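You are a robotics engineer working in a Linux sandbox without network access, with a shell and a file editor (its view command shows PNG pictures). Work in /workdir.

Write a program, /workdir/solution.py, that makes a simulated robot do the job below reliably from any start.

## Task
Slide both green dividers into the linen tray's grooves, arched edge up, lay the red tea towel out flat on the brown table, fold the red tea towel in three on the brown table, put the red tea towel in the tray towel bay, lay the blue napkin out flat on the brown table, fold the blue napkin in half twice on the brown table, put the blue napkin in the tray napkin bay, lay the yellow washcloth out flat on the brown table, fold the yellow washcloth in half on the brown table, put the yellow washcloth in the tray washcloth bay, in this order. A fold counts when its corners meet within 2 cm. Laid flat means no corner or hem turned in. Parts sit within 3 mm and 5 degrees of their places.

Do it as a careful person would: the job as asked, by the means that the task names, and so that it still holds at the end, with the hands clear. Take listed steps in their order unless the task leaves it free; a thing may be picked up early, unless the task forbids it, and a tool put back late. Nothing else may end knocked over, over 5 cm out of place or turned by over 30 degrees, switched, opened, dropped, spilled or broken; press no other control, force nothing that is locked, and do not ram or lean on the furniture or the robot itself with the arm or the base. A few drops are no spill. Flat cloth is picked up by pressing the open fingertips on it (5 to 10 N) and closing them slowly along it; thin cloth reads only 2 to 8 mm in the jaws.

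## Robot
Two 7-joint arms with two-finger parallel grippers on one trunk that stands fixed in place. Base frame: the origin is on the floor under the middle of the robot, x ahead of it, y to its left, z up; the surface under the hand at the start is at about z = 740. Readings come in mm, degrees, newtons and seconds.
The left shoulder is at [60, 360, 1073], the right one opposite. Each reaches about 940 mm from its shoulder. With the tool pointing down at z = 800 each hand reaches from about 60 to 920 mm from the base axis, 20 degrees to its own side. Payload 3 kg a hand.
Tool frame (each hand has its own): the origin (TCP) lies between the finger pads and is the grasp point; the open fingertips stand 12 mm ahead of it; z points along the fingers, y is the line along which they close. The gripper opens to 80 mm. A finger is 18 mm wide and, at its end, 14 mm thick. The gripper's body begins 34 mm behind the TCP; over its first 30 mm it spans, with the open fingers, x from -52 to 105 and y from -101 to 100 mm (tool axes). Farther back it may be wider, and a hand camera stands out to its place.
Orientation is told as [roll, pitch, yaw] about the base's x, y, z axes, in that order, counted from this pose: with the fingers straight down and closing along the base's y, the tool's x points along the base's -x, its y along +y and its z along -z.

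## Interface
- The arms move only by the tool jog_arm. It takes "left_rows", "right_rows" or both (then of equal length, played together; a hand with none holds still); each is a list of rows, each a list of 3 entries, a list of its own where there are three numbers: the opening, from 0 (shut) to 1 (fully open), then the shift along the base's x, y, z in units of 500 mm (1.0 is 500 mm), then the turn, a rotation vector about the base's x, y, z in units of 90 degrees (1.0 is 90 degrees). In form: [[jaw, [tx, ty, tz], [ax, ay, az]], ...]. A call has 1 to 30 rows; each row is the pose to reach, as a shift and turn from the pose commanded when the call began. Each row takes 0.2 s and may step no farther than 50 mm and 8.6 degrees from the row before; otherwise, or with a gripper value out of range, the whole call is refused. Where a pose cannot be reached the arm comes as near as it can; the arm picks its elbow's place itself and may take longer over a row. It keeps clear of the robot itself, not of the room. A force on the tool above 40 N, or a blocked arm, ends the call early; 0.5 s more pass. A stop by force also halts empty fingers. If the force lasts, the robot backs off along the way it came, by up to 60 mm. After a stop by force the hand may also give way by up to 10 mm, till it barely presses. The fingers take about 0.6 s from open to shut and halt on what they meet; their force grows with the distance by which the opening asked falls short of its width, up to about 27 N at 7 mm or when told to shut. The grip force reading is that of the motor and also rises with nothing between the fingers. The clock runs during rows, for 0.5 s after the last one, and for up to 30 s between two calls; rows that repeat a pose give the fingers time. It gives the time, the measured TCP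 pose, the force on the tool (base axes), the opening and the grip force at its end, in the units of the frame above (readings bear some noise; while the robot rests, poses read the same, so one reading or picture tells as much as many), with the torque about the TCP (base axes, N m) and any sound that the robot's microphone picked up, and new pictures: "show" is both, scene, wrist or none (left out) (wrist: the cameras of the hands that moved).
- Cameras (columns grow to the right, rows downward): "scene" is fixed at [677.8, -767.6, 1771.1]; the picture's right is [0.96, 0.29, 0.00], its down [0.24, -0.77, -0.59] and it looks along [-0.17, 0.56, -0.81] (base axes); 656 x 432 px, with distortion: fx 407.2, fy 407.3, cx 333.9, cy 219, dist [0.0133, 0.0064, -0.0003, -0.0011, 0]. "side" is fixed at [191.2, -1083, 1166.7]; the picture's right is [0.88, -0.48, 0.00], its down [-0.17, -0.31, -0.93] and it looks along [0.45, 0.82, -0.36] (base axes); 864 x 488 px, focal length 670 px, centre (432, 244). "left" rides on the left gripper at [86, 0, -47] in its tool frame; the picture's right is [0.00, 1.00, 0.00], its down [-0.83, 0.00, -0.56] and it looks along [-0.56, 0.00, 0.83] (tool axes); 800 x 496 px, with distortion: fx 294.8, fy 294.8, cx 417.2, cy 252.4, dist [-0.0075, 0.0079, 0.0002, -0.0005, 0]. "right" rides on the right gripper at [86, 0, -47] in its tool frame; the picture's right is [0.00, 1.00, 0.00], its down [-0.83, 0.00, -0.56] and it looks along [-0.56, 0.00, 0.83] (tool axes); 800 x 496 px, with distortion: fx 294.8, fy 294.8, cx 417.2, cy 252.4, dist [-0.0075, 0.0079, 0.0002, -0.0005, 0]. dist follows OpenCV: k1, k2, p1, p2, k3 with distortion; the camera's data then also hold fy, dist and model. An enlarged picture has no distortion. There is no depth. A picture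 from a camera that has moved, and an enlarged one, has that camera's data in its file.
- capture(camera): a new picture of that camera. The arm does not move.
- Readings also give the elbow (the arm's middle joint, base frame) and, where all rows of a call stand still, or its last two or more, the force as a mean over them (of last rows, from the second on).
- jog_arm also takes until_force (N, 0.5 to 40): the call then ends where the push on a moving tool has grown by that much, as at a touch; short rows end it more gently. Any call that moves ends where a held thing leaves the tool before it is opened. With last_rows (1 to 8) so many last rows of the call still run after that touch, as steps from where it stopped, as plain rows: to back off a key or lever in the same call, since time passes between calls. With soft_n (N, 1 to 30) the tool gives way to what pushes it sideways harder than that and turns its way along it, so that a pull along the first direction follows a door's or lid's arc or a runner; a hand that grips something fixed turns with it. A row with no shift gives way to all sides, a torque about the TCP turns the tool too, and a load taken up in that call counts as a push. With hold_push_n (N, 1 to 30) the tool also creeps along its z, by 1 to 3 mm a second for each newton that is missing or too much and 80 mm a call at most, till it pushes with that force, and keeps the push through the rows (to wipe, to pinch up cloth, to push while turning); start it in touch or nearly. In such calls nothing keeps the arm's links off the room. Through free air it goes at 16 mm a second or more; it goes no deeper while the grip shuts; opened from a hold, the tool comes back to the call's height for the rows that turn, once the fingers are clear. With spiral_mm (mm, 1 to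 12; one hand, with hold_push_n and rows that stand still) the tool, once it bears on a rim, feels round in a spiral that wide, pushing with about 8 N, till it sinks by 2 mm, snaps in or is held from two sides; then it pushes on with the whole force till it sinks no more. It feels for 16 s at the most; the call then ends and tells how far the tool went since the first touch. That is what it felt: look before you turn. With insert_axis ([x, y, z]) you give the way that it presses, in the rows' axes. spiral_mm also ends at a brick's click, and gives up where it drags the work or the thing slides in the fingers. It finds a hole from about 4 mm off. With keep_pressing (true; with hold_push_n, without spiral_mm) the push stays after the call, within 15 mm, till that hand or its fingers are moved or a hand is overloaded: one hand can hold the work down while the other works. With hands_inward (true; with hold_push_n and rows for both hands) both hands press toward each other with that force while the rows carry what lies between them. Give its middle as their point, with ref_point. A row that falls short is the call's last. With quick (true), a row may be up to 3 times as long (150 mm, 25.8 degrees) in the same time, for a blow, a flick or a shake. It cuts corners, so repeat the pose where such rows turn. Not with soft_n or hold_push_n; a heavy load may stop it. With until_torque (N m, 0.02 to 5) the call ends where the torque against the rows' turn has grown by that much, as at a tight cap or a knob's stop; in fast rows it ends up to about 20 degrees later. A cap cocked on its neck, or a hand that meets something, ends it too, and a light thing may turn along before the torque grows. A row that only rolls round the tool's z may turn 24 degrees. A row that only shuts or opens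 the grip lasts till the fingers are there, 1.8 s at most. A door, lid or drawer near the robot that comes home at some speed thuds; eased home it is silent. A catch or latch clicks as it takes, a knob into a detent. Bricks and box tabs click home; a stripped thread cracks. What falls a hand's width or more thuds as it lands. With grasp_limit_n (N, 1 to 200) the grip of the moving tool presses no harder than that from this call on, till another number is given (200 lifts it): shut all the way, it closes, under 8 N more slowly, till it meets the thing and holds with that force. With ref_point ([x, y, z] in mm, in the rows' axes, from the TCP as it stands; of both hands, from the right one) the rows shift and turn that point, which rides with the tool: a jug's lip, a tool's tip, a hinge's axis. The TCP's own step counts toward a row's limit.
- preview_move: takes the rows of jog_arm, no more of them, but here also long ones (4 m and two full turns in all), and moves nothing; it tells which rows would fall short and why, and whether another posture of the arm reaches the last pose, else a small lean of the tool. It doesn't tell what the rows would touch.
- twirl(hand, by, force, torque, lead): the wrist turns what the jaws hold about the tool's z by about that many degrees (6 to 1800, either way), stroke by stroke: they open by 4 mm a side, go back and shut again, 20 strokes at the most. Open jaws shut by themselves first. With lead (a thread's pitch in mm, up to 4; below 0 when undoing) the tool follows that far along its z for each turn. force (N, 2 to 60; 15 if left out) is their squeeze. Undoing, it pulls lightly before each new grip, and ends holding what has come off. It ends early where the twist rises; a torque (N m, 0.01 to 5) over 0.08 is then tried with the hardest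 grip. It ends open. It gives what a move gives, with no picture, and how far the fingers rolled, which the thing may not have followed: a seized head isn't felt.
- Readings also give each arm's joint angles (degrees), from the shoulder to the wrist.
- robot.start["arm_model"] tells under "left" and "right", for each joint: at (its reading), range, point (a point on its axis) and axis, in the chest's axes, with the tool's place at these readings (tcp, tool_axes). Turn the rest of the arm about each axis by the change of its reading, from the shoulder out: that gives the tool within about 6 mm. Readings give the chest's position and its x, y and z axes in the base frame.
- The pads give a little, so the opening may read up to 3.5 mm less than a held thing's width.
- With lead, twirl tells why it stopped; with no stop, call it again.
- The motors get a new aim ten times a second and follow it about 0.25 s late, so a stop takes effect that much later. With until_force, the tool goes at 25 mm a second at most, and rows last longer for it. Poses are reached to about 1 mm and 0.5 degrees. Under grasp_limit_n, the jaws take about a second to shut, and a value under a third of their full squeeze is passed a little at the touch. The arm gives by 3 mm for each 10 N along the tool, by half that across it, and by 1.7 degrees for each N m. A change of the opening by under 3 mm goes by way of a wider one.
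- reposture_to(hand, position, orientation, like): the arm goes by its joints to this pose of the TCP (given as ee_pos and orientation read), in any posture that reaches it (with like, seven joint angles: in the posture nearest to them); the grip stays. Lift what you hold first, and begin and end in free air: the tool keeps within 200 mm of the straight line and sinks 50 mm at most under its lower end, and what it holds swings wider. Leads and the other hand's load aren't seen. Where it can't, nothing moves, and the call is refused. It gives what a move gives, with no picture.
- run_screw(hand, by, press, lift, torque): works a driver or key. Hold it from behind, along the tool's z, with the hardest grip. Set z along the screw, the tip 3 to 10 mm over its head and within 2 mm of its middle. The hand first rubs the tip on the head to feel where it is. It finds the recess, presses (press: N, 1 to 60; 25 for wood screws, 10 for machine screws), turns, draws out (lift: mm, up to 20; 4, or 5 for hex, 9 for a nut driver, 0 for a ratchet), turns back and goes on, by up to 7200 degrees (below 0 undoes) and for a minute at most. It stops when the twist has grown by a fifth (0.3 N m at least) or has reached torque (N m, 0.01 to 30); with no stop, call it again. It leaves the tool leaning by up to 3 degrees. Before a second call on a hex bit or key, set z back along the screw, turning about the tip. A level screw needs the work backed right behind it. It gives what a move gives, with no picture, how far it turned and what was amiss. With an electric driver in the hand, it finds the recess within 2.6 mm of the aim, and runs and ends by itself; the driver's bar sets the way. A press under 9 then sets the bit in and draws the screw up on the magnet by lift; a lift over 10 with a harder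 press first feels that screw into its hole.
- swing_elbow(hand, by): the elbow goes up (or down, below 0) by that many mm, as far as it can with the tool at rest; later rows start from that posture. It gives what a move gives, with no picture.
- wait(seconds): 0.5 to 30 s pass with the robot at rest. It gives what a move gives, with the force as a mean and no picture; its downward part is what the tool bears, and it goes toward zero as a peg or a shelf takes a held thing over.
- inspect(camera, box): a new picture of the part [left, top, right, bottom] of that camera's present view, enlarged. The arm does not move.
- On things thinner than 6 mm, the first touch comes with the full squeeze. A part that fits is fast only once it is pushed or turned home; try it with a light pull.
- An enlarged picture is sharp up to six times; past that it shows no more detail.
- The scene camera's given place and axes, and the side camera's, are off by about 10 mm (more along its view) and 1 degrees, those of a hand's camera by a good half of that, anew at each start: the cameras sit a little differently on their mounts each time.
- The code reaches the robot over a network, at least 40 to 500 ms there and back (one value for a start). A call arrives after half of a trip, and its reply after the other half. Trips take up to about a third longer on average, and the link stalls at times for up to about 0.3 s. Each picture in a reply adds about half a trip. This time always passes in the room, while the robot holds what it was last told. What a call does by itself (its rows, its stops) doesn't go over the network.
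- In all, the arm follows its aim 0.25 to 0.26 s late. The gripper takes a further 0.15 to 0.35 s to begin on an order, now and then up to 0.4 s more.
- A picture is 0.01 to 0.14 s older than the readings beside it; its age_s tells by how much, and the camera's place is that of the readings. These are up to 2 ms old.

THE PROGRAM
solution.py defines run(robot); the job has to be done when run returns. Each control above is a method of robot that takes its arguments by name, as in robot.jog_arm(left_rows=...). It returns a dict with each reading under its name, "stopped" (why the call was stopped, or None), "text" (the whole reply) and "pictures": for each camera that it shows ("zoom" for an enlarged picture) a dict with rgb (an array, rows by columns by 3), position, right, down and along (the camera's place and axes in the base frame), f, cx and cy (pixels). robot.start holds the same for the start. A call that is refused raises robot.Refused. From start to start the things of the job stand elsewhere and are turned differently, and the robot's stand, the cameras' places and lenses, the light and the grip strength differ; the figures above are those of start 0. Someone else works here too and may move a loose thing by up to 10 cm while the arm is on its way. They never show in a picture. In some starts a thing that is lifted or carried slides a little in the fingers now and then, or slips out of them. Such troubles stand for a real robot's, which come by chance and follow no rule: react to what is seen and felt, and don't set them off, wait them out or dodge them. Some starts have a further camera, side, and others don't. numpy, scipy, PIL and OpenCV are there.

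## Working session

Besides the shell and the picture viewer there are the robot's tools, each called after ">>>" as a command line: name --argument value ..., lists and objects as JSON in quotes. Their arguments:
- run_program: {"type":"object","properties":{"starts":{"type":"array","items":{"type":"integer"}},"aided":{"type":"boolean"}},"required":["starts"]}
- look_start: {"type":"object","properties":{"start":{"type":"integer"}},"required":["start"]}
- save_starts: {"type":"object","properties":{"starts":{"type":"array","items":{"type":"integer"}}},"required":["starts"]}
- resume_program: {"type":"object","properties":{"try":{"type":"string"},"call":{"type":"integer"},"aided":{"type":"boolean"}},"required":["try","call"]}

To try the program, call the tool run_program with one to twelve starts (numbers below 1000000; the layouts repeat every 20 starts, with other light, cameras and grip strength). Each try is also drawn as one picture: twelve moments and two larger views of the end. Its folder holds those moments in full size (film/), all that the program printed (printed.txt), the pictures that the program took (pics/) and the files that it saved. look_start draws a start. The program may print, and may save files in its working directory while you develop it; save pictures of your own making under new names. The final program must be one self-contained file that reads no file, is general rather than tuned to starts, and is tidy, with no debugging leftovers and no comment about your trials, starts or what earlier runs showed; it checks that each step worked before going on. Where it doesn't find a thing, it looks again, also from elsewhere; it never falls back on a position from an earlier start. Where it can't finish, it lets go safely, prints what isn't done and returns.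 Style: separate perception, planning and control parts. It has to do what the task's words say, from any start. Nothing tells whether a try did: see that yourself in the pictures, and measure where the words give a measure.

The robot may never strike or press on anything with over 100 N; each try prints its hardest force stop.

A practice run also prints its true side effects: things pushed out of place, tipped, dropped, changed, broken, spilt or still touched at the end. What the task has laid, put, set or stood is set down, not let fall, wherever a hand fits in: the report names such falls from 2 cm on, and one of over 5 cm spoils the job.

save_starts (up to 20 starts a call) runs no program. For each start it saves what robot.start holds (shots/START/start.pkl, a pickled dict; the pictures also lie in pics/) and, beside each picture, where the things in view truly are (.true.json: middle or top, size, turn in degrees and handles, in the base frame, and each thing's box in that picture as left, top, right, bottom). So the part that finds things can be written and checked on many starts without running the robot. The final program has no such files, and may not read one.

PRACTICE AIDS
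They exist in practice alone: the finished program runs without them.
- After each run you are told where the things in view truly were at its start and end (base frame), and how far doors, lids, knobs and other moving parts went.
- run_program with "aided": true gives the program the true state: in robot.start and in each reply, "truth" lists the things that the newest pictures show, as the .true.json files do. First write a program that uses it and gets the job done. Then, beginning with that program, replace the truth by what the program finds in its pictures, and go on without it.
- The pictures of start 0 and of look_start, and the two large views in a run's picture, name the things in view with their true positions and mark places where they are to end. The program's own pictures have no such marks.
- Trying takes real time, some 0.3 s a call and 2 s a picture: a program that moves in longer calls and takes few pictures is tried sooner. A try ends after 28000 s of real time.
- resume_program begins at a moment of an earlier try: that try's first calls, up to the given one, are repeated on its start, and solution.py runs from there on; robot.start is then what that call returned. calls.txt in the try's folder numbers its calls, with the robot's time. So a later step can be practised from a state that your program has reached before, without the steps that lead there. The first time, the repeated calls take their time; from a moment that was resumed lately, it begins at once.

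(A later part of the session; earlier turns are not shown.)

```bash
cd /workdir; python3 dev/ev.py 032 0 5 4 10 11 6 17 7 9 16 15 19
```

```text
0: r20 sh b39 T y40 sh b43 S b97 SX[0.2,2.1] b97 ref S b98 {FLAT 299 286 278 282 c7 b15 B298x298 t=250} gather b52 {FOLD 2 147 296 144 298 c15 b18 B308x149} ![109]force ![110]force ![111]force ![112]force {T W12 2.8/2 2.6/7} {T FS 2.5/1 3.7/6} {T W17 2.4/27 3.8/10} ![140] ![141]force ![142]force {T WR 3.5/9 4.2/10} {T SS 3.8/6 3.7/6} b26 {far 159 138 147 152 c10 b11 B151x158} t=435.7
5: r20 sh b38 T y41 sh b43 SX[2.2,0.0] b41 S b58 S b98 {FLAT 288 282 289 281 c4 b12 B300x293 t=231} gather b52 {FOLD 2 144 296 145 294 c5 b5 B305x148} {T FS 2.2/5 2.6/2} {T W17 3.3/6 2.4/2} {T WR 3.1/14 2.4/0} ![133] {T SS 3.3/4 2.5/3} ![141]force {T WN 3.2/7 2.6/1} ![150]force {T W12 3.9/6 2.4/1} b29 {far 124 199 171 143 c32 b30 B188x160} t=444.6
4: r20 sh b39 T y41 sh b41 S b57 T b51 S b38 T b47 ![96]force T b46 T <shed: the blue napkin would not lie flat> t=353.1
10: r20 sh b39 T y40 sh b50 S b101 {FLAT 297 288 282 294 c8 b9 B296x296 t=155} gather b52 {FOLD 2 147 296 145 300 c6 b5 B303x148} ![79] {T WR 2.3/1 2.7/0} {T SS 2.6/2 2.7/1} {T WN 3.3/7 2.7/1} ![105]force ![106]force ![107]force ![108]force ![109]force {T W12 4.0/7 2.6/1} {T FS 2.7/20 3.3/4} {T W17 3.9/6 4.0/4} ![130]force {T WR 4.1/6 3.1/7} ![139]force {T SS 2.7/17 3.4/5} {T H 3.5/4 3.4/4} b28 {far 154 158 150 149 c12 b15 B158x156} t=434.9
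11: r20 sh b39 T y41 sh b49 ![46] S b62 S b100 {FLAT 287 289 291 286 c4 b5 B299x292 t=187} gather b52 {FOLD 2 147 297 145 297 c3 b3 B301x148} {T SS 2.4/1 2.3/3} ![102]force ![103]force ![105] {T WN 2.6/1 2.4/1} ![113]force {T W12 2.9/19 2.7/1} {T FS 2.5/23 2.5/2} ![132]force {T W17 3.6/4 2.4/1} ![141]force ![142]force {T WR 3.5/10 2.6/1} {T SS 3.7/7 2.7/1} ![162] {T H 3.9/8 2.2/2} b34 {far 222 139 168 176 c45 b27 B171x211} t=440.0
6: r20 sh b40 T y41 sh b44 SX[0.0,2.1] b43 T b38 S b47 T b33 S b51 S <shed: the blue napkin would not lie flat> t=343.2
17: r20 sh b38 T y40 sh b50 SX[1.5,0.0] b49 S b63 S b100 {FLAT 287 288 295 284 c4 b3 B291x299 t=242} gather b53 {FOLD 2 146 298 148 297 c7 b5 B301x150} ![106] {T FS 2.6/1 2.3/3} ![116] {T W17 2.5/4 2.7/2} ![119]force {T WR 2.7/7 2.3/5} ![135] ![136] {T SS 2.5/4 2.5/40} b27 {far 158 164 142 142 c16 b14 B160x160} t=430.1
7: r20 sh b39 T y41 sh b32 S b76 S b102 {FLAT 296 291 292 290 c5 b6 B295x297 t=195} gather b53 {FOLD 2 149 291 147 300 c3 b5 B303x151} ![93]force ![95] {T WR 2.4/0 2.7/0} ![98]force ![105] {T SS 3.1/2 2.7/33} {T H 2.6/13 3.2/5} ![124]force ![126] {T E 3.3/6 2.9/0} ![134]force {T W12 2.8/33 2.5/1} {T FS 3.1/6 2.7/0} ![152]force ![153]force {T W17 2.7/13 2.4/1} b30 {far 168 178 143 149 c32 b27 B178x163} t=443.6
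9: b38 sh r20 T y41 sh r41 S r60 S r96 S r99 {FLAT 258 408 253 410 c7 b8 B417x261 t=258} gather r35 {far 264 142 264 133 c7 b6 B143x269} G[6.7,9.8] {back_off open } {BAY 258 132 269 131 c8 b12 B142x273 } t=366.4
16: b39 sh r20 T y40 sh r40 S r63 S r99 {FLAT 255 412 252 409 c7 b8 B414x257 t=209} gather r34 {far 257 137 258 134 c1 b2 B139x263} G[3.8,10.1] {back_off open } {BAY 251 128 257 147 c5 b5 B144x261 } t=321.0
15: r20 sh b38 sh y41 TX[0.1] y43 TX[0.1] y44 T y49 T y54 SX[4.1,0.1] y53 T y52 S y47 T y64 S < the yellow washcloth would not lie flat> t=368.7
19: r21 sh b39 sh y41 TX[0.2] y43 TX[0.0] y44 T y48 SX[4.8,0.0] y47 T y75 S y51 S ![103] y40 ![116] SX[0.2,3.4] y40 T < the yellow washcloth would not lie flat> t=355.8
```

```bash
cd /workdir; ls; wc -l src/*.py; cat src/f_cloth_plan.py
```

```text
__pycache__
dev
log.txt
pics
runs
shots
solution.py
src
start0
v
   123 src/a_base.py
   141 src/b_camera.py
   214 src/c_rigid.py
   160 src/d_cloth.py
   185 src/e_plan.py
   371 src/f_cloth_plan.py
   162 src/g_arms.py
    73 src/h_scene.py
   188 src/i_dividers.py
   294 src/j_cloth.py
   152 src/k_linen.py
    20 src/z_job.py
  2083 total

# ======================================================================================
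# Planning: where to pinch a cloth
# ======================================================================================

# A pinch: where the inner pad stands on the cloth, and the way from the hem into the cloth.
Pinch = namedtuple("Pinch", "at inward")
# A way to open a cloth; for each pinch, the belief that it takes one of the cloth's corners.
Move = namedtuple("Move", "score kind pinches beliefs")
# What the last move left: where the pinched spots were let go, with those beliefs.
Laid = namedtuple("Laid", "kind spots beliefs")
BITE = HEM_NIP.bite


def diagonal(cloth):
    return math.hypot(cloth.length, cloth.width)


def coverage(outline, cloth):
    return outline.area / (cloth.length * cloth.width)


def footing(outline, pinch):
    """The share of the inner fingertip that would stand on the cloth."""
    grid = np.array(list(itertools.product((1, 6, 11), (-7, -3, 0, 3, 7))))
    return outline.covers(pinch.at + grid @ np.array([pinch.inward, left_of(pinch.inward)])).mean()


def tip_pinch(outline, tip, deeper=0):
    """A pinch that closes along the middle line of a tip."""
    for bite in BITE + deeper + np.arange(2, 50, 4):
        pinch = Pinch(tip.at + bite * tip.inward, tip.inward)
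        if footing(outline, pinch) > 0.9:
            break
    return pinch


def hem_pinch(outline, tip, sense, along, start=11, deeper=0):
    """A pinch across a hem that leaves a tip counter-clockwise (1) or clockwise (-1)."""
    for run, slant in sorted(itertools.product(range(start, start + 50, 4), (0, 25, 50)),
                             key=lambda option: option[0] + option[1] / 2):
        inward = toward(heading(along) + sense * (90 - slant))
        border = outline.points[(tip.index + sense * run) % len(outline.points)]
        pinch = Pinch(border + (BITE + deeper) * inward, inward)
        if footing(outline, pinch) > 0.85:
            break
    return pinch


def end_pinches(outline, a, b, deeper=0):
    """Pinches at both ends of the hem that runs counter-clockwise from one tip to another."""
    along = unit(b.at - a.at)
    return hem_pinch(outline, a, 1, along, deeper=deeper), hem_pinch(outline, b, -1, -along, deeper=deeper)


def middle_pinch(outline, a, b, deeper):
    """A pinch across the border, halfway between two neighbouring corners."""
    arc, inward = outline.arc(a.index, b.index), left_of(unit(b.at - a.at))
    middle = arc[abs((arc - (a.at + b.at) / 2) @ left_of(inward)) < 12]
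    return Pinch(middle.mean(0) + (BITE + deeper) * inward, inward)


def line_pinches(outline, frame, fold):
    """Pinches across both ends of a fold's line; where it crosses an earlier fold, right on the spine."""
    before, a, b, after = frame.corners
    first, last = a + fold.share * (before - a), b + fold.share * (after - b)
    along, offsets = unit(last - first), outline.points - first
    runs = offsets[abs(cross2(along, offsets)) < fold.nip.bite] @ along
    far, insets = runs > size(last - first) / 2, (15, 10.5) if fold.draw else (13.5, 13.5)
    return [Pinch(first + run * along + fold.nip.bite * left_of(along), left_of(along))
            for run in (np.median(runs[~far]) + insets[0], np.median(runs[far]) - insets[1])]


def heap_pinch(outline, inward, allowed=True):
    """A pinch near the middle of a heap, with both fingers on it if there is room."""
    depth = ndimage.distance_transform_edt(outline.mask) * allowed
    spots = outline.plan.xy[depth >= min(25, depth.max())]
    return Pinch(spots[np.argmin(np.linalg.norm(spots - outline.centre, axis=1))] + 15 * inward, inward)


def hunches(outline, laid):
    """For each tip, the belief that it is a corner which comes from how the cloth was laid down."""
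    beliefs = np.zeros(len(outline.tips))
    if laid and outline.tips:
        places = np.array([tip.at for tip in outline.tips])
        gaps = np.linalg.norm(places[:, None] - laid.spots, axis=2)
        # What hung lowest is a corner, and lies farthest from where the hands let go.
        hung = gaps[:, 0] if laid.kind == "trail" else -places[:, 0]
        beliefs[np.argmax(hung)] = 0.55
        for spot, belief, gap in zip(laid.spots, laid.beliefs, gaps.T):
            outermost = np.where(gap < 75, (places - spot) @ unit(spot - outline.centre), -99)
            if gap.min() < 75:
                beliefs[np.argmax(outermost)] = 0.8 * belief
    return beliefs


def hem_moves(outline, cloth, laid, deeper):
    """Spreads by two tips that one of the cloth's own hems seems to join."""
    nearly_flat = coverage(outline, cloth) > 0.8
    for (a, hunch_a), (b, hunch_b) in itertools.permutations(zip(outline.tips, hunches(outline, laid)), 2):
        arc, span, way = outline.arc(a.index, b.index), size(b.at - a.at), unit(b.at - a.at)
        if not 170 < span < 1.06 * cloth.length or len(arc) > 1.5 * span:
            continue
        beliefs = (max(a.trueness * bell(1 - a.arms[1] @ way, 0.1), hunch_a),
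                   max(b.trueness * bell(1 + b.arms[0] @ way, 0.1), hunch_b))
        straight = bell(np.quantile(abs(cross2(way, arc - a.at)), 0.75), 0.05 * span)
        sharp = min(1.0, (180 - max(a.angle, b.angle)) / 70)
        whole = max(bell(span / side - 0.99, 0.07) for side in (cloth.length, cloth.width))
        score = straight * sharp * (0.25 + 0.75 * max(beliefs)) * (0.3 + 0.3 * min(beliefs) + 0.4 * whole)
        if span > 1.15 * cloth.width:
            score *= 0 if nearly_flat else 0.6
        if laid and len(laid.spots) == 2 and all(min(size(tip.at - spot) for spot in laid.spots) < 75 for tip in (a, b)):
            score *= 0.7 if nearly_flat else 0
        handy = 1 - abs(way[0]) * (0.2 + np.clip(a.at[1] - 150, 0, 200) / 800)
        yield Move(score * handy, "hem", end_pinches(outline, a, b, deeper), beliefs)


def straight_run(outline, tip, sense):
    """How far the border keeps its direction from a tip on."""
    points = outline.points[(tip.index + sense * np.arange(160)) % len(outline.points)]
    return int(np.argmax(np.r_[abs(cross2(tip.arms[sense > 0], points - tip.at)) > 10, True]))


def slant_moves(outline, cloth, laid, deeper):
    """A spread by both ends of a drawn-out cloth; a square's off its diagonal, to part its corners."""
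    if not laid or laid.kind != "trail" or len(outline.tips) < 2:
        return
    ends = max(itertools.combinations(zip(outline.tips, hunches(outline, laid)), 2),
               key=lambda pair: size(pair[0][0].at - pair[1][0].at))
    (a, hunch_a), (b, hunch_b) = sorted(ends, key=lambda end: -end[0].angle if end[0].angle < 105 else 0)[::-1]
    if size(a.at - b.at) < 0.68 * diagonal(cloth):
        return
    second, belief = tip_pinch(outline, b, deeper), max(b.trueness, hunch_b)
    if cloth.length == cloth.width:
        sense = max((-1, 1), key=lambda s: straight_run(outline, b, s) * abs(cross2(unit(a.at - b.at), b.arms[s > 0])))
        start = int(np.clip(straight_run(outline, b, sense) - 20, 55, 110))
        second, belief = hem_pinch(outline, b, sense, b.arms[sense > 0], start, deeper), 0
    yield Move(0.33, "slant", (tip_pinch(outline, a, deeper), second), (max(a.trueness, hunch_a), belief))


def trail_moves(outline, cloth, laid, deeper):
    """Draws by one tip, best a corner that stands far out."""
    for tip, hunch in zip(outline.tips, hunches(outline, laid)):
        belief = max(tip.trueness, hunch)
        score = 0.08 + 0.07 * belief + 0.04 * size(tip.at - outline.centre) / 200
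        yield Move(score / (3 if coverage(outline, cloth) > 0.8 else 1), "trail",
                   (tip_pinch(outline, tip, deeper),), (belief,))


def heap_move(outline):
    return Move(0.02, "trail", (heap_pinch(outline, vec(1, 0)),), (0,))


def opening_moves(outline, cloth, laid, tried, deeper):
    """All ways to open a cloth further, the best first; what was tried on a like shape counts less."""
    def worth(move):
        middle = np.mean([pinch.at for pinch in move.pinches], axis=0)
        return move.score * 0.5 ** sum(
            kind == move.kind and size(spot - middle) < 35 and abs(area / outline.area - 1) < 0.12
            for kind, spot, area in tried)

    moves = [move for kind in (hem_moves, slant_moves, trail_moves) for move in kind(outline, cloth, laid, deeper)
             if move.score > 0.01 and all(footing(outline, pinch) > 0.6 for pinch in move.pinches)]
    return sorted([*moves, heap_move(outline)], key=worth, reverse=True)


# ======================================================================================
# Planning: the hands' poses and paths for cloth
# ======================================================================================

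# A hand's way to make a pinch: its yaw, its axes while it carries and its pose while it shuts.
Grip = namedtuple("Grip", "pinch yaw axes pose")


def tip_pose(xy, z, axes):
    """The tool pose that has the fingertips at this place."""
    return Pose(lifted(xy, z) - FINGERTIP * axes[:, 2], axes)


def tipped(way, angle):
    """The turn that leans a gripper's body toward a level direction."""
    return turn(lifted(left_of(way), 0), angle)


def leaning(hand, pose, most=50):
    """The pose with the fingers slanted from or toward the shoulder as far as reach demands."""
    axis = np.cross(lifted(pose.at - SHOULDER[hand], 0), UP) * np.sign(stretch(hand, pose) - ARM_LENGTH / 2)
    for angle in range(0, most + 1, 2):
        leant = Pose(pose.at, turn(axis, angle) @ pose.axes)
        if not cramped(hand, leant) and reach_margin(hand, leant) > 15:
            break
    return leant


def plan_grip(hand, pinch, z, outward=None, splay=0):
    """How a hand can make a pinch at height z, its camera and its splay outward if given; or None."""
    options = []
    for yaw, lean in itertools.product(heading(pinch.inward) + vec(90, -90), (0, 4, -4, 8, -8, 16, -16)):
        side = 0 if outward is None else toward(yaw) @ outward
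        axes = tipped(toward(yaw) * np.sign(side), splay) @ tool(yaw) if splay else tool(yaw)
        leant = turn(lifted(pinch.inward, 0), lean) @ axes
        pose = tip_pose(pinch.at, z + 7 * size(leant[:2, 2]), leant)
        if feasible(hand, pose) and reach_margin(hand, pose) > 14 and size(leant[:2, 2]) < 0.3 and (
                not splay or pose.axes[:2, 2] @ outward < -0.13):
            options.append((abs(lean) / 8 + abs(twist(hand, pose)) / 200 + 4 * side, Grip(pinch, yaw, axes, pose)))
    return min(options, key=lambda option: option[0])[1] if options else None


def plan_single(pinch, z):
    """The grip of the hand that reaches a pinch better, by that hand's name; or None."""
    grips = {hand: plan_grip(hand, pinch, z) for hand in HANDS}
    hand = max(filter(grips.get, HANDS), key=lambda hand: reach_margin(hand, grips[hand].pose), default=None)
    return hand and {hand: grips[hand]}


def body_extent(yaw, way):
    """How far an upright gripper's body reaches from its fingers in this direction."""
    ahead = toward(yaw) @ way
    return max(52 * ahead, -105 * ahead) + 101 * abs(cross2(toward(yaw), way))


def plan_pairs(pinches, z):
    """The ways to share two pinches between the hands, those that need the least swing first."""
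    options = []
    for left, right in (pinches, pinches[::-1]):
        way, span = unit(left.at - right.at), size(left.at - right.at)
        if left.at[1] > 290 and 9 < heading(way) < 53 and span < 330:
            continue  # The right hand would crowd the left elbow out against the wall.
        splay = 12 * (span < 150)
        grips = {"left": plan_grip("left", left, z, way, splay), "right": plan_grip("right", right, z, -way, splay)}
        if way[1] > -0.25 and all(grips.values()) and span + 2 * splay > 20 + (
                body_extent(grips["left"].yaw, -way) + body_extent(grips["right"].yaw, way)):
            options.append((-way[1], grips))
    return [grips for _, grips in sorted(options, key=lambda option: option[0])]


def middle_of(grips):
    return np.mean([grip.pinch.at for grip in grips.values()], axis=0)


def carried(grips, middle, z, swing=0.0, wider=0.0):
    """The hands' poses with the middle of their pinches at a place, swung about it and pulled wider.

    Hands that stand close together gain room near the robot by slanting alike, not each its own way.
    """
    rotation = turn(UP, swing)
    arms = {hand: rotation[:2, :2] @ (grip.pinch.at - middle_of(grips)) for hand, grip in grips.items()}
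    close = 0 < max(map(size, arms.values())) < 80
    for slant in range(0, 34 if close else 1, 3):
        poses = {hand: tip_pose(middle + arm + unit(arm) * wider / 2, z, tipped(vec(1, 0), slant) @ rotation @ grips[hand].axes)
                 for hand, arm in arms.items()}
        if not any(cramped(hand, pose) for hand, pose in poses.items()):
            break
    return {hand: leaning(hand, pose) for hand, pose in poses.items()}


def pair_steps(grips, middle, z, span, bearing=90.0):
    """Both hands' poses with their line, right to left, at this bearing."""
    swing = bearing - heading(grips["left"].pinch.at - grips["right"].pinch.at)
    return {hand: leaning(hand, tip_pose(middle + sign * span / 2 * toward(bearing), z, tool(grips[hand].yaw + swing)))
            for hand, sign in zip(HANDS, (1, -1))}


def in_step(*stages):
    """Paths for the hands from a list of poses that they are to pass together."""
    return {hand: [stage[hand] for stage in stages] for hand in stages[0]}


def drawing_path(edge, hang, level, end):
    """Places along x, with heights, that draw hanging cloth over the table's edge and on to an end.

    The fingertips first sink to a level beside the table, so that the hem trails and can't turn under.
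    """
    beside = max(edge - 50, 212)
    return [(beside, hang + 30), (beside, level), (edge + 35, level),
            (min(edge + 10 + level, end - 20), 28), (end - 20, 28)]


def touch_down(hang, start, end, low):
    """Runs, with heights, that set a hanging cloth down, its end first, and draw it out flat."""
    return [(start, hang + 20), (start, hang + 6), (start + 35, hang - 18), (end - min(30, hang / 4), 28), (end, low)]


def doubling_path(hem, hang, held):
    """Places along x, with heights, that take the held end of a drawn-out cloth back onto its hem."""
    arm = (hang - held) / 2
    return [(hem + held + arm * (1 + ahead), arm * height) for ahead, height in
            ((0.62, 0.6), (0.3, 0.88), (0, 1.02), (-0.33, 0.94), (-0.67, 0.72), (-0.96, 0.36), (-1.13, 0.09))]


def fold_route(scene, fold, frame):
    """Places and heights for the middle of the fingertips that lay a cloth down folded."""
    held, extent = fold.nip.bite + 0.4 * fold.draw, frame.sides[1::2].mean()
    hang, beside = max(fold.share, 1 - fold.share) * extent - held, scene.rest_y + 50 + frame.sides[2] / 2
    start, hem = scene.near_x + 100, max(scene.near_x + 45, 415 if fold.layers == 3 else 330)
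    if fold.way[1]:
        end = scene.wall_y - 435
        return [(vec(scene.near_x + 255, y), height) for y, height in touch_down(hang, end - 1.3 * hang - 40, end, 9)]
    if fold.layers == 2:
        return [(vec(x, 0), height)
                for x, height in (*drawing_path(scene.near_x, hang, hang - 42, hem + hang), (hem + hang, 11))]
    if fold.layers == 3:
        path = [*drawing_path(scene.near_x, hang, extent - hang - 2 * held + 15, hem + hang - 8), (hem + hang - 8, 16),
                *doubling_path(hem, hang, held)]
    else:
        path, beside = touch_down(hang, start, start + 1.3 * hang + 10, 10), max(beside, 150)
    return [(vec(x, beside), height) for x, height in path]


def swing_to(grips, way):
    """The least turn that makes the pinched side of a hanging cloth lead along a way."""
    swing = (heading(-way) - heading(sum(grip.pinch.inward for grip in grips.values())) + 180) % 360 - 180
    return swing if abs(swing) < 135 else swing - math.copysign(180, swing)


def towing_leg(start, ahead, gate, way):
    """Places, heights and swings that tow a stack, its tail on the table, round to a gate and a way."""
    tow = 72
    tail, goal = start - tow * ahead, gate - tow * way
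    curve = BPoly(np.array([[tail], [tail + 125 * ahead], [goal - 270 * way], [goal]]), (0, 1))
    return [(start, 22, 0), *((curve(share) + tow * unit(curve(share, 1)), 26 + 36 * share,
                               heading(curve(share, 1)) - heading(ahead)) for share in np.linspace(0.06, 1, 16))]


def stow_route(tray, cloth, grips, depth):
    """The legs that take a pinched stack into its bay, as places, heights and swings; and their last way.

    Held by both hands, it hangs flat and is set down. Held by one, a short one would hang in pleats
    and is towed; a long one is stiffer, and its end is drawn over the tray's wall.
    """
    start, inward = middle_of(grips), unit(sum(grip.pinch.inward for grip in grips.values()))
    axis, wall = (tray.across, -150) if cloth.lead[1] else (tray.along, -92)
    bay, way = tray.bay(CLOTHS.index(cloth)), axis * np.sign(axis @ cloth.lead)
    hang, rim = depth - cloth.nip.bite, TRAY_RIM - TRAY_FLOOR
    end, clear = hang - depth / 2 + 3, DIVIDER_HEIGHT + hang + 40

    def in_bay(*path):
        return [(bay + run * way, TRAY_FLOOR + height, swing_to(grips, way)) for run, height in path]

    lift = [(start + run * inward, height, 0) for run, height in
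            ((0, 24), (0.3 * hang, 0.7 * hang), (0.6 * hang, hang + 10), (0.6 * hang, TRAY_FLOOR + clear))]
    if len(grips) == 2:
        return [lift, in_bay((wall + 48, clear), (wall + 48, hang + 20), (wall + 8, hang + 14)),
                in_bay((wall + 8, hang + 10), (wall + 50, hang - 20), (end - 14, 30), (end, 14))], way
    if depth < 200:
        return [towing_leg(start, -inward, bay + (wall - 55) * way, way),
                in_bay((wall + 25, rim + 17), (wall + 95, 26), (end, 14))], way
    return [lift, in_bay((wall - 25, clear)),
            in_bay((wall - 25, rim + hang - 22), (wall + 35, rim + hang - 35), (end - 20, 40), (end, 16))], way


def closing_steps(nip, width):
    """For each row of a pinch from this width on, the opening that the tool is placed for and the one asked."""
    widths = [*np.arange(width, max(7, nip.shut + 3.2), -max(5, width / 9)), nip.shut]
    steps = [(after, asked) for before, after in zip(widths, widths[1:]) for asked in (before, after)]
    return [*steps, (nip.shut, nip.shut)]


def narrowed(grip, by):
    """The grip with its inner finger so much nearer to the ridge."""
    shift = -by * grip.pinch.inward
    return grip._replace(pinch=Pinch(grip.pinch.at + shift, grip.pinch.inward),
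                         pose=Pose(grip.pose.at + lifted(shift, 0), grip.pose.axes))


def closing_pose(grip, nip, opening):
    """The tool's pose when the fingers have shut to this opening."""
    inward, opening = lifted(grip.pinch.inward, 0), max(opening, 3)
    slant = tipped(-grip.pinch.inward, math.degrees(math.asin(nip.step / (max(opening, 18) + 14))))
    pad = grip.pose.at + FINGERTIP * grip.pose.axes[:, 2] - inward * nip.drift * (nip.opening - opening)
    return tip_pose(pad - inward * opening / 2, pad[2] - (slant @ inward)[2] * opening / 2, slant @ grip.pose.axes)
```

```bash
cd /workdir; cat src/j_cloth.py
```

```text
# ======================================================================================
# Control: handling cloth
# ======================================================================================

ASIDE = {"left": Pose(vec(330, 470, 1120), tool(-90)), "right": Pose(vec(400, -380, 1050), tool(60))}


class ClothHands:
    """The elementary moves on cloth: look, pinch, let go, trail, spread, turn over and lay in."""

    TAUT, STROKE = 8.0, 45.0

    def __init__(self, arms, scene):
        self.arms, self.scene, self.z = arms, scene, scene.table_z
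        self.places, self.misses = {}, 0

    # Looking.

    def outline_in(self, view, cloth, around):
        plan = Plan(view, around, 430, self.z + cloth.thick + 1)
        x, y = np.moveaxis(plan.xy, -1, 0)
        area = (x > self.scene.near_x + 3) & (x < self.scene.near_x + 690) & (y < self.scene.wall_y - 4)
        mask = cloth_mask(plan, cloth.colour, area & (y > self.scene.tray.middle[1] + TRAY_WIDTH / 2 + 12),
                          np.linalg.norm(plan.xy - self.scene.rest_at, axis=2) < 0.7 * REST_LENGTH)
        return None if mask is None else Outline(plan, mask)

    def view_of(self, spot, yaw=0):
        hand = "left" if spot[1] > -60 else "right"
        target = lifted((spot[0], min(spot[1], self.scene.wall_y - 190)), self.z)
        pose = viewpoint(target + 110 * lifted(toward(yaw), 0), 500, yaw, 24)
        if not feasible(hand, pose):
            pose = overhead(hand, target, 500, yaw, 20)
        self.clear_for([hand])
        return self.arms.view_from(hand, pose, 0.95)

    def look(self, cloth):
        """The cloth's whole outline, from above where it was last seen or put, or else elsewhere."""
        near = self.scene.near_x
        spot, others = self.places[cloth], [vec(near + 200, 100), vec(near + 380, 380), vec(near + 250, -200)]
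        for attempt in range(7):
            outline = self.outline_in(self.view_of(spot, -90 * (attempt % 3 == 2)), cloth, spot)
            if outline and not outline.cut_off:
                self.places[cloth] = outline.centre
                return outline
            spot = outline.box().mean(0) if outline else others[attempt % 3]
        raise Unfinished(f"the {cloth.name} was not found")

    def look_in_bay(self, cloth):
        """Measures the tray anew; the outline of the cloth if it lies in or on its bay, else None."""
        scene, index = self.scene, CLOTHS.index(cloth)
        self.clear_for(["right"])
        view = scene.view_tray(lambda tray: tray.bay(index), 300, 0.72)
        plan = Plan(view, scene.tray.bay(index), 200, self.z + TRAY_FLOOR + cloth.folds[-1].layers * cloth.thick + 5)
        mask = bay_mask(plan, cloth.colour, (abs(scene.tray.local(plan.xy)) < (TRAY_LENGTH / 2 + 10, 165)).all(-1))
        return None if mask is None else Outline(plan, mask)

    # Holding.

    def clear_for(self, hands):
        """Sends an idle hand out of the way."""
        for hand in HANDS:
            if hand not in hands and not self.arms.fly(hand, ASIDE[hand]):
                self.arms.go(hand, ASIDE[hand])

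    def hover(self, grips):
        """Brings the hands over their pinches, a little apart and the farther one first."""
        middle = np.mean([grip.pose.at for grip in grips.values()], axis=0)
        poses = {hand: leaning(hand, Pose(grip.pose.at + 45 * unit(grip.pose.at - middle) + 130 * UP, grip.pose.axes))
                 for hand, grip in sorted(grips.items(), key=lambda item: -item[1].pose.at[0])}
        for busy in (grips, ()):
            self.clear_for(busy)
            if all(self.arms.fly(hand, pose) for hand, pose in poses.items()):
                return True
        return False

    def holding(self, cloth, hands):
        return all(0.25 * cloth.thick + 0.7 < self.arms.width(hand) < 17 for hand in hands)

    def pinch(self, cloth, grips, nip=HEM_NIP, layers=1, gaps=(50, 9)):
        """Presses the fingertips down, by way of two gaps, and shuts them slowly; True if they hold."""
        arms, width, heights = self.arms, nip.opening, dict.fromkeys(grips, layers * cloth.thick + gaps[1])

        def stage(placed, asked, higher=0.0):
            return {hand: Step(*raised(closing_pose(grip, nip, placed), heights[hand] + higher), asked)
                    for hand, grip in grips.items()}

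        def press(steps):
            done = arms.move(in_step(*itertools.starmap(stage, steps)), hold_push_n=nip.press, insert_axis=[0, 0, -1])
            heights.update({hand: arms.aim[hand].at[2] - closing_pose(grip, nip, min(map(arms.width, grips))).at[2]
                            for hand, grip in grips.items()})
            return done

        if not arms.move(in_step(stage(width, width, gaps[0] - gaps[1]), stage(width, width)), step=36, hold=1):
            self.let_go(grips)
            return False
        steps = [(width, width)] * 4
        for _ in range(6):
            if press(steps + closing_steps(nip, width)):
                break
            steps, width = [], min(map(arms.width, grips))
        if self.holding(cloth, grips):
            self.misses = 0
            return True
        self.misses += 1
        if nip.drift:
            # Opening under pressure draws the ridge flat again.
            press([*closing_steps(nip, nip.opening)[::-1], *[(nip.opening, nip.opening)] * 3])
        self.let_go(grips, opening=max(nip.opening, 34))
        return False

    def take_both_layers(self, cloth, hands, draw):
        """Gets the lower of two layers into a pinch as well; True if the hands then hold.

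        The fingers take only the upper layer, but the lower one follows into a ridge that is drawn
        up. Opening them at its foot draws the upper layer back onto it, and then they shut on both.
        """
        arms, feet = self.arms, {hand: raised(self.arms.aim[hand], 3) for hand in hands}

        def jaws(*openings):
            return {hand: [Step(opening=opening) for opening in openings] for hand in hands}

        drawn = {hand: [raised(foot, draw)] for hand, foot in feet.items()}
        if not arms.move(drawn, step=8, hold=1):
            arms.move(drawn, step=8, hold=1)
        self.mark("up", hands)
        arms.move({hand: [Step(opening=10), Step(), foot] for hand, foot in feet.items()}, step=8)
        self.mark("down", hands)
        arms.move(jaws(10, 10, 10, *np.linspace(10, FOOT_NIP.opening, 6), FOOT_NIP.opening),
                  hold_push_n=FOOT_NIP.press, insert_axis=[0, 0, -1])
        self.mark("wide", hands)
        arms.rise(hands, 4, hold=1)
        arms.move(jaws(24, 12, 0, 0))
        if self.holding(cloth, hands):
            return True
        self.let_go(hands)
        return False

    def gather(self, cloth, grips, fold):
        if not self.pinch(cloth, grips, fold.nip, fold.layers // 2):
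            return None
        return grips if not fold.draw or self.take_both_layers(cloth, grips, fold.draw) else None

    def let_go(self, hands, stroke=(0, 0), opening=34):
        """Opens the fingers and rises; a stroke first brushes flat the hem that stood between them."""
        arms = self.arms
        arms.move({hand: [Step(opening=opening)] for hand in hands})
        beyond = {hand: leaning(hand, Pose(arms.aim[hand].at + (*stroke, 0), arms.aim[hand].axes)) for hand in hands}
        beyond = {hand: raised(pose, 20 * abs(pose.axes[2, 1])) for hand, pose in beyond.items()}
        self.mark("open", hands)
        arms.move({hand: [pose, leaning(hand, raised(pose, 25))] for hand, pose in beyond.items()}, step=14)
        arms.move({hand: [leaning(hand, raised(pose, 125))] for hand, pose in beyond.items()})

    def back_off(self, hands, way):
        """Draws the outer finger away along a way; in rising, the inner one tips the held hem after it."""
        arms, way = self.arms, lifted(way, 0)
        arms.move({hand: [Step(arms.aim[hand].at + way * (width - arms.width(hand)) / 2, None, width)
                          for width in (12, 12, 20, 20, 28, 28, 40, 40, 40)] for hand in hands})
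        self.mark("open", hands)
        arms.move({hand: [Step(*leaning(hand, Pose(arms.aim[hand].at + way * (40 - width) / 2 + height * UP,
                                                   arms.aim[hand].axes)), width)
                          for width, height in ((35, 4), (30, 8), (25, 13), (20, 20), (20, 32), (20, 48))]
                   for hand in hands})
        arms.move({hand: [leaning(hand, raised(arms.aim[hand], 80))] for hand in hands})

    def carry(self, cloth, grips, stages, **options):
        """Takes pinched cloth through stages; if that fails, what is still held is put back."""
        arms = self.arms

        def held():
            return [arms.width(hand) > 0.7 for hand in grips]

        arms.tuck_elbow()
        if all(held()) and arms.move(in_step(*stages), **options) and all(held()):
            return True
        self.places[cloth] = np.mean([arms.aim[hand].at[:2] for hand in grips], axis=0)
        if any(held()):
            start, high = middle_of(grips), self.z + 0.65 * diagonal(cloth)
            above = {hand: leaning(hand, raised(arms.aim[hand], max(high - arms.aim[hand].at[2], 0))) for hand in grips}
            arms.move(in_step(above, carried(grips, start, high), carried(grips, start, self.z + 30)), step=40)
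            self.places[cloth] = start
        self.let_go(grips)
        return False

    # Moves.

    def shift(self, cloth, grips, spot):
        """Lifts a heap of cloth and puts it down at a spot."""
        (hand, grip), = grips.items()
        if not (self.hover(grips) and self.pinch(cloth, grips)):
            return False
        yaw, high = -90 if hand == "left" else 60, self.z + 0.7 * diagonal(cloth)
        path = [tip_pose(grip.pinch.at, high, tool(grip.yaw)), tip_pose(spot, high, tool(yaw)),
                tip_pose(spot, self.z + 25, tool(yaw))]
        if not self.carry(cloth, grips, [{hand: leaning(hand, pose)} for pose in path]):
            return False
        self.places[cloth] = spot
        self.let_go(grips)
        return True

    def trail(self, cloth, grips):
        """Lets the cloth hang from one pinch and draws it out along the table's near side."""
        (hand, grip), = grips.items()
        if not self.pinch(cloth, grips):
            return None
        length, way = diagonal(cloth), vec(0, 1 if hand == "left" else -1)
        middle = self.places[cloth] = vec(self.scene.near_x + 135, 90)
        end = middle + way * length / 2
        start = end - way * (length + 60)

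        def at(xy, height, yaw=-135 * way[1]):
            return {hand: leaning(hand, tip_pose(xy, self.z + height, tool(yaw)))}

        if not (self.carry(cloth, grips, [at(grip.pinch.at, 0.7 * length, grip.yaw), at(start, length + 15)], hold=3)
                and self.carry(cloth, grips, [at(start + 60 * way, length - 35), at(end - 35 * way, 28), at(end, 9)],
                               step=36)):
            return None
        self.let_go(grips)
        return {hand: end}

    def spread_stages(self, cloth, grips):
        """The poses that lift a cloth by two pinches, the middle of its laying place and its length there."""
        scene, (left, right) = self.scene, (grips[hand].pinch.at for hand in HANDS)
        span, bearing = size(left - right) + self.TAUT, 90 + (heading(left - right) + 90) % 360 - 180
        drop = cloth.length if span < 1.15 * cloth.width else cloth.width
        breadth = max(span + 14, cloth.width)
        place = vec(max(scene.near_x + 55, 345) + drop / 2,
                    min(scene.rest_y + 50 + breadth / 2, scene.wall_y - 240 - breadth / 2))
        eased = np.clip(bearing, 55, 125)
        swung = middle_of(grips) + abs(bearing - eased) / 70 * (vec(520, place[1]) - middle_of(grips))
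        return [pair_steps(grips, middle_of(grips), self.z + 18, span, bearing),
                pair_steps(grips, swung, self.z + 90, span, eased),
                pair_steps(grips, swung, self.z + 0.6 * drop, span, (eased + 90) / 2),
                pair_steps(grips, vec(400, place[1]), self.z + drop + 10, span)], place, drop

    def can_spread(self, cloth, grips):
        down = {hand: grip.pose for hand, grip in grips.items()}
        return self.hover(grips) and self.arms.can_move(in_step(down, *self.spread_stages(cloth, grips)[0]))

    def spread(self, cloth, grips, slack):
        """Lifts the cloth by two pinches, pulls them taut and draws it onto the table over its edge."""
        arms, (lift, place, drop) = self.arms, self.spread_stages(cloth, grips)
        hang, span = drop - BITE, lift[-1]["left"].at[1] - lift[-1]["right"].at[1]
        if not (self.pinch(cloth, grips) and self.carry(cloth, grips, lift, step=42)):
            return None
        if slack:
            arms.move(in_step(pair_steps(grips, vec(400, place[1]), self.z + drop + 10, span + slack)),
                      step=5, until_force=3)
            span = arms.pose("left").at[1] - arms.pose("right").at[1] - 2
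        end = place[0] + drop / 2 - BITE
        lay = [pair_steps(grips, vec(x, place[1]), self.z + height, span) for x, height in
               (*drawing_path(self.scene.near_x, hang, hang - 48, end), (end, cloth.thick + 4))]
        if not self.carry(cloth, grips, lay, step=32):
            return None
        self.mark("laid", grips)
        self.places[cloth] = place
        self.let_go(grips, (self.STROKE, 0), 24)
        return {hand: pose.at[:2] for hand, pose in lay[-1].items()}

    def drape(self, cloth, grips, fold, route):
        """Folds a pinched cloth: lets it hang from the hands and lays it down along a route."""
        swing = swing_to(grips, vec(*fold.way))
        gathered = middle_of(grips) + fold.nip.drift * fold.nip.opening * vec(*fold.way)
        lift = [carried(grips, gathered, self.z + height, 0, self.TAUT) for height in (22, 0.85 * route[0][1])]
        over = [carried(grips, gathered + share * (route[0][0] - gathered), self.z + route[0][1], share * swing, self.TAUT)
                for share in (0.25, 0.5, 0.75, 1)]
        lay = [carried(grips, spot, self.z + height, swing, self.TAUT) for spot, height in route]
        if not (self.carry(cloth, grips, lift, step=26) and self.carry(cloth, grips, over, step=26, hold=3)):
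            return False
        self.mark("hang", grips)
        if not self.carry(cloth, grips, lay[1:], step=20):
            return False
        self.mark("laid", grips)
        way = unit(route[-1][0] - route[-2][0])
        self.places[cloth] = route[-1][0] - 50 * way
        self.let_go(grips, (fold.nip.bite + fold.draw + 6) * way, 24)
        return True

    def lay_in(self, cloth, grips, depth):
        """Takes a pinched stack of this depth into its bay and lets it go there."""
        legs, way = stow_route(self.scene.tray, cloth, grips, depth)
        for leg in legs:
            stages = [carried(grips, spot, self.z + height, swing, self.TAUT / 2) for spot, height, swing in leg]
            if not self.carry(cloth, grips, stages, step=18 if leg is legs[-1] else 27, hold=1):
                return False
            self.mark("leg", grips)
        if cloth.nip.drift:
            self.let_go(grips, 22 * way, 22)
        else:
            self.back_off(grips, way)
        return True

    def mark(self, what, hands):
        pass
```

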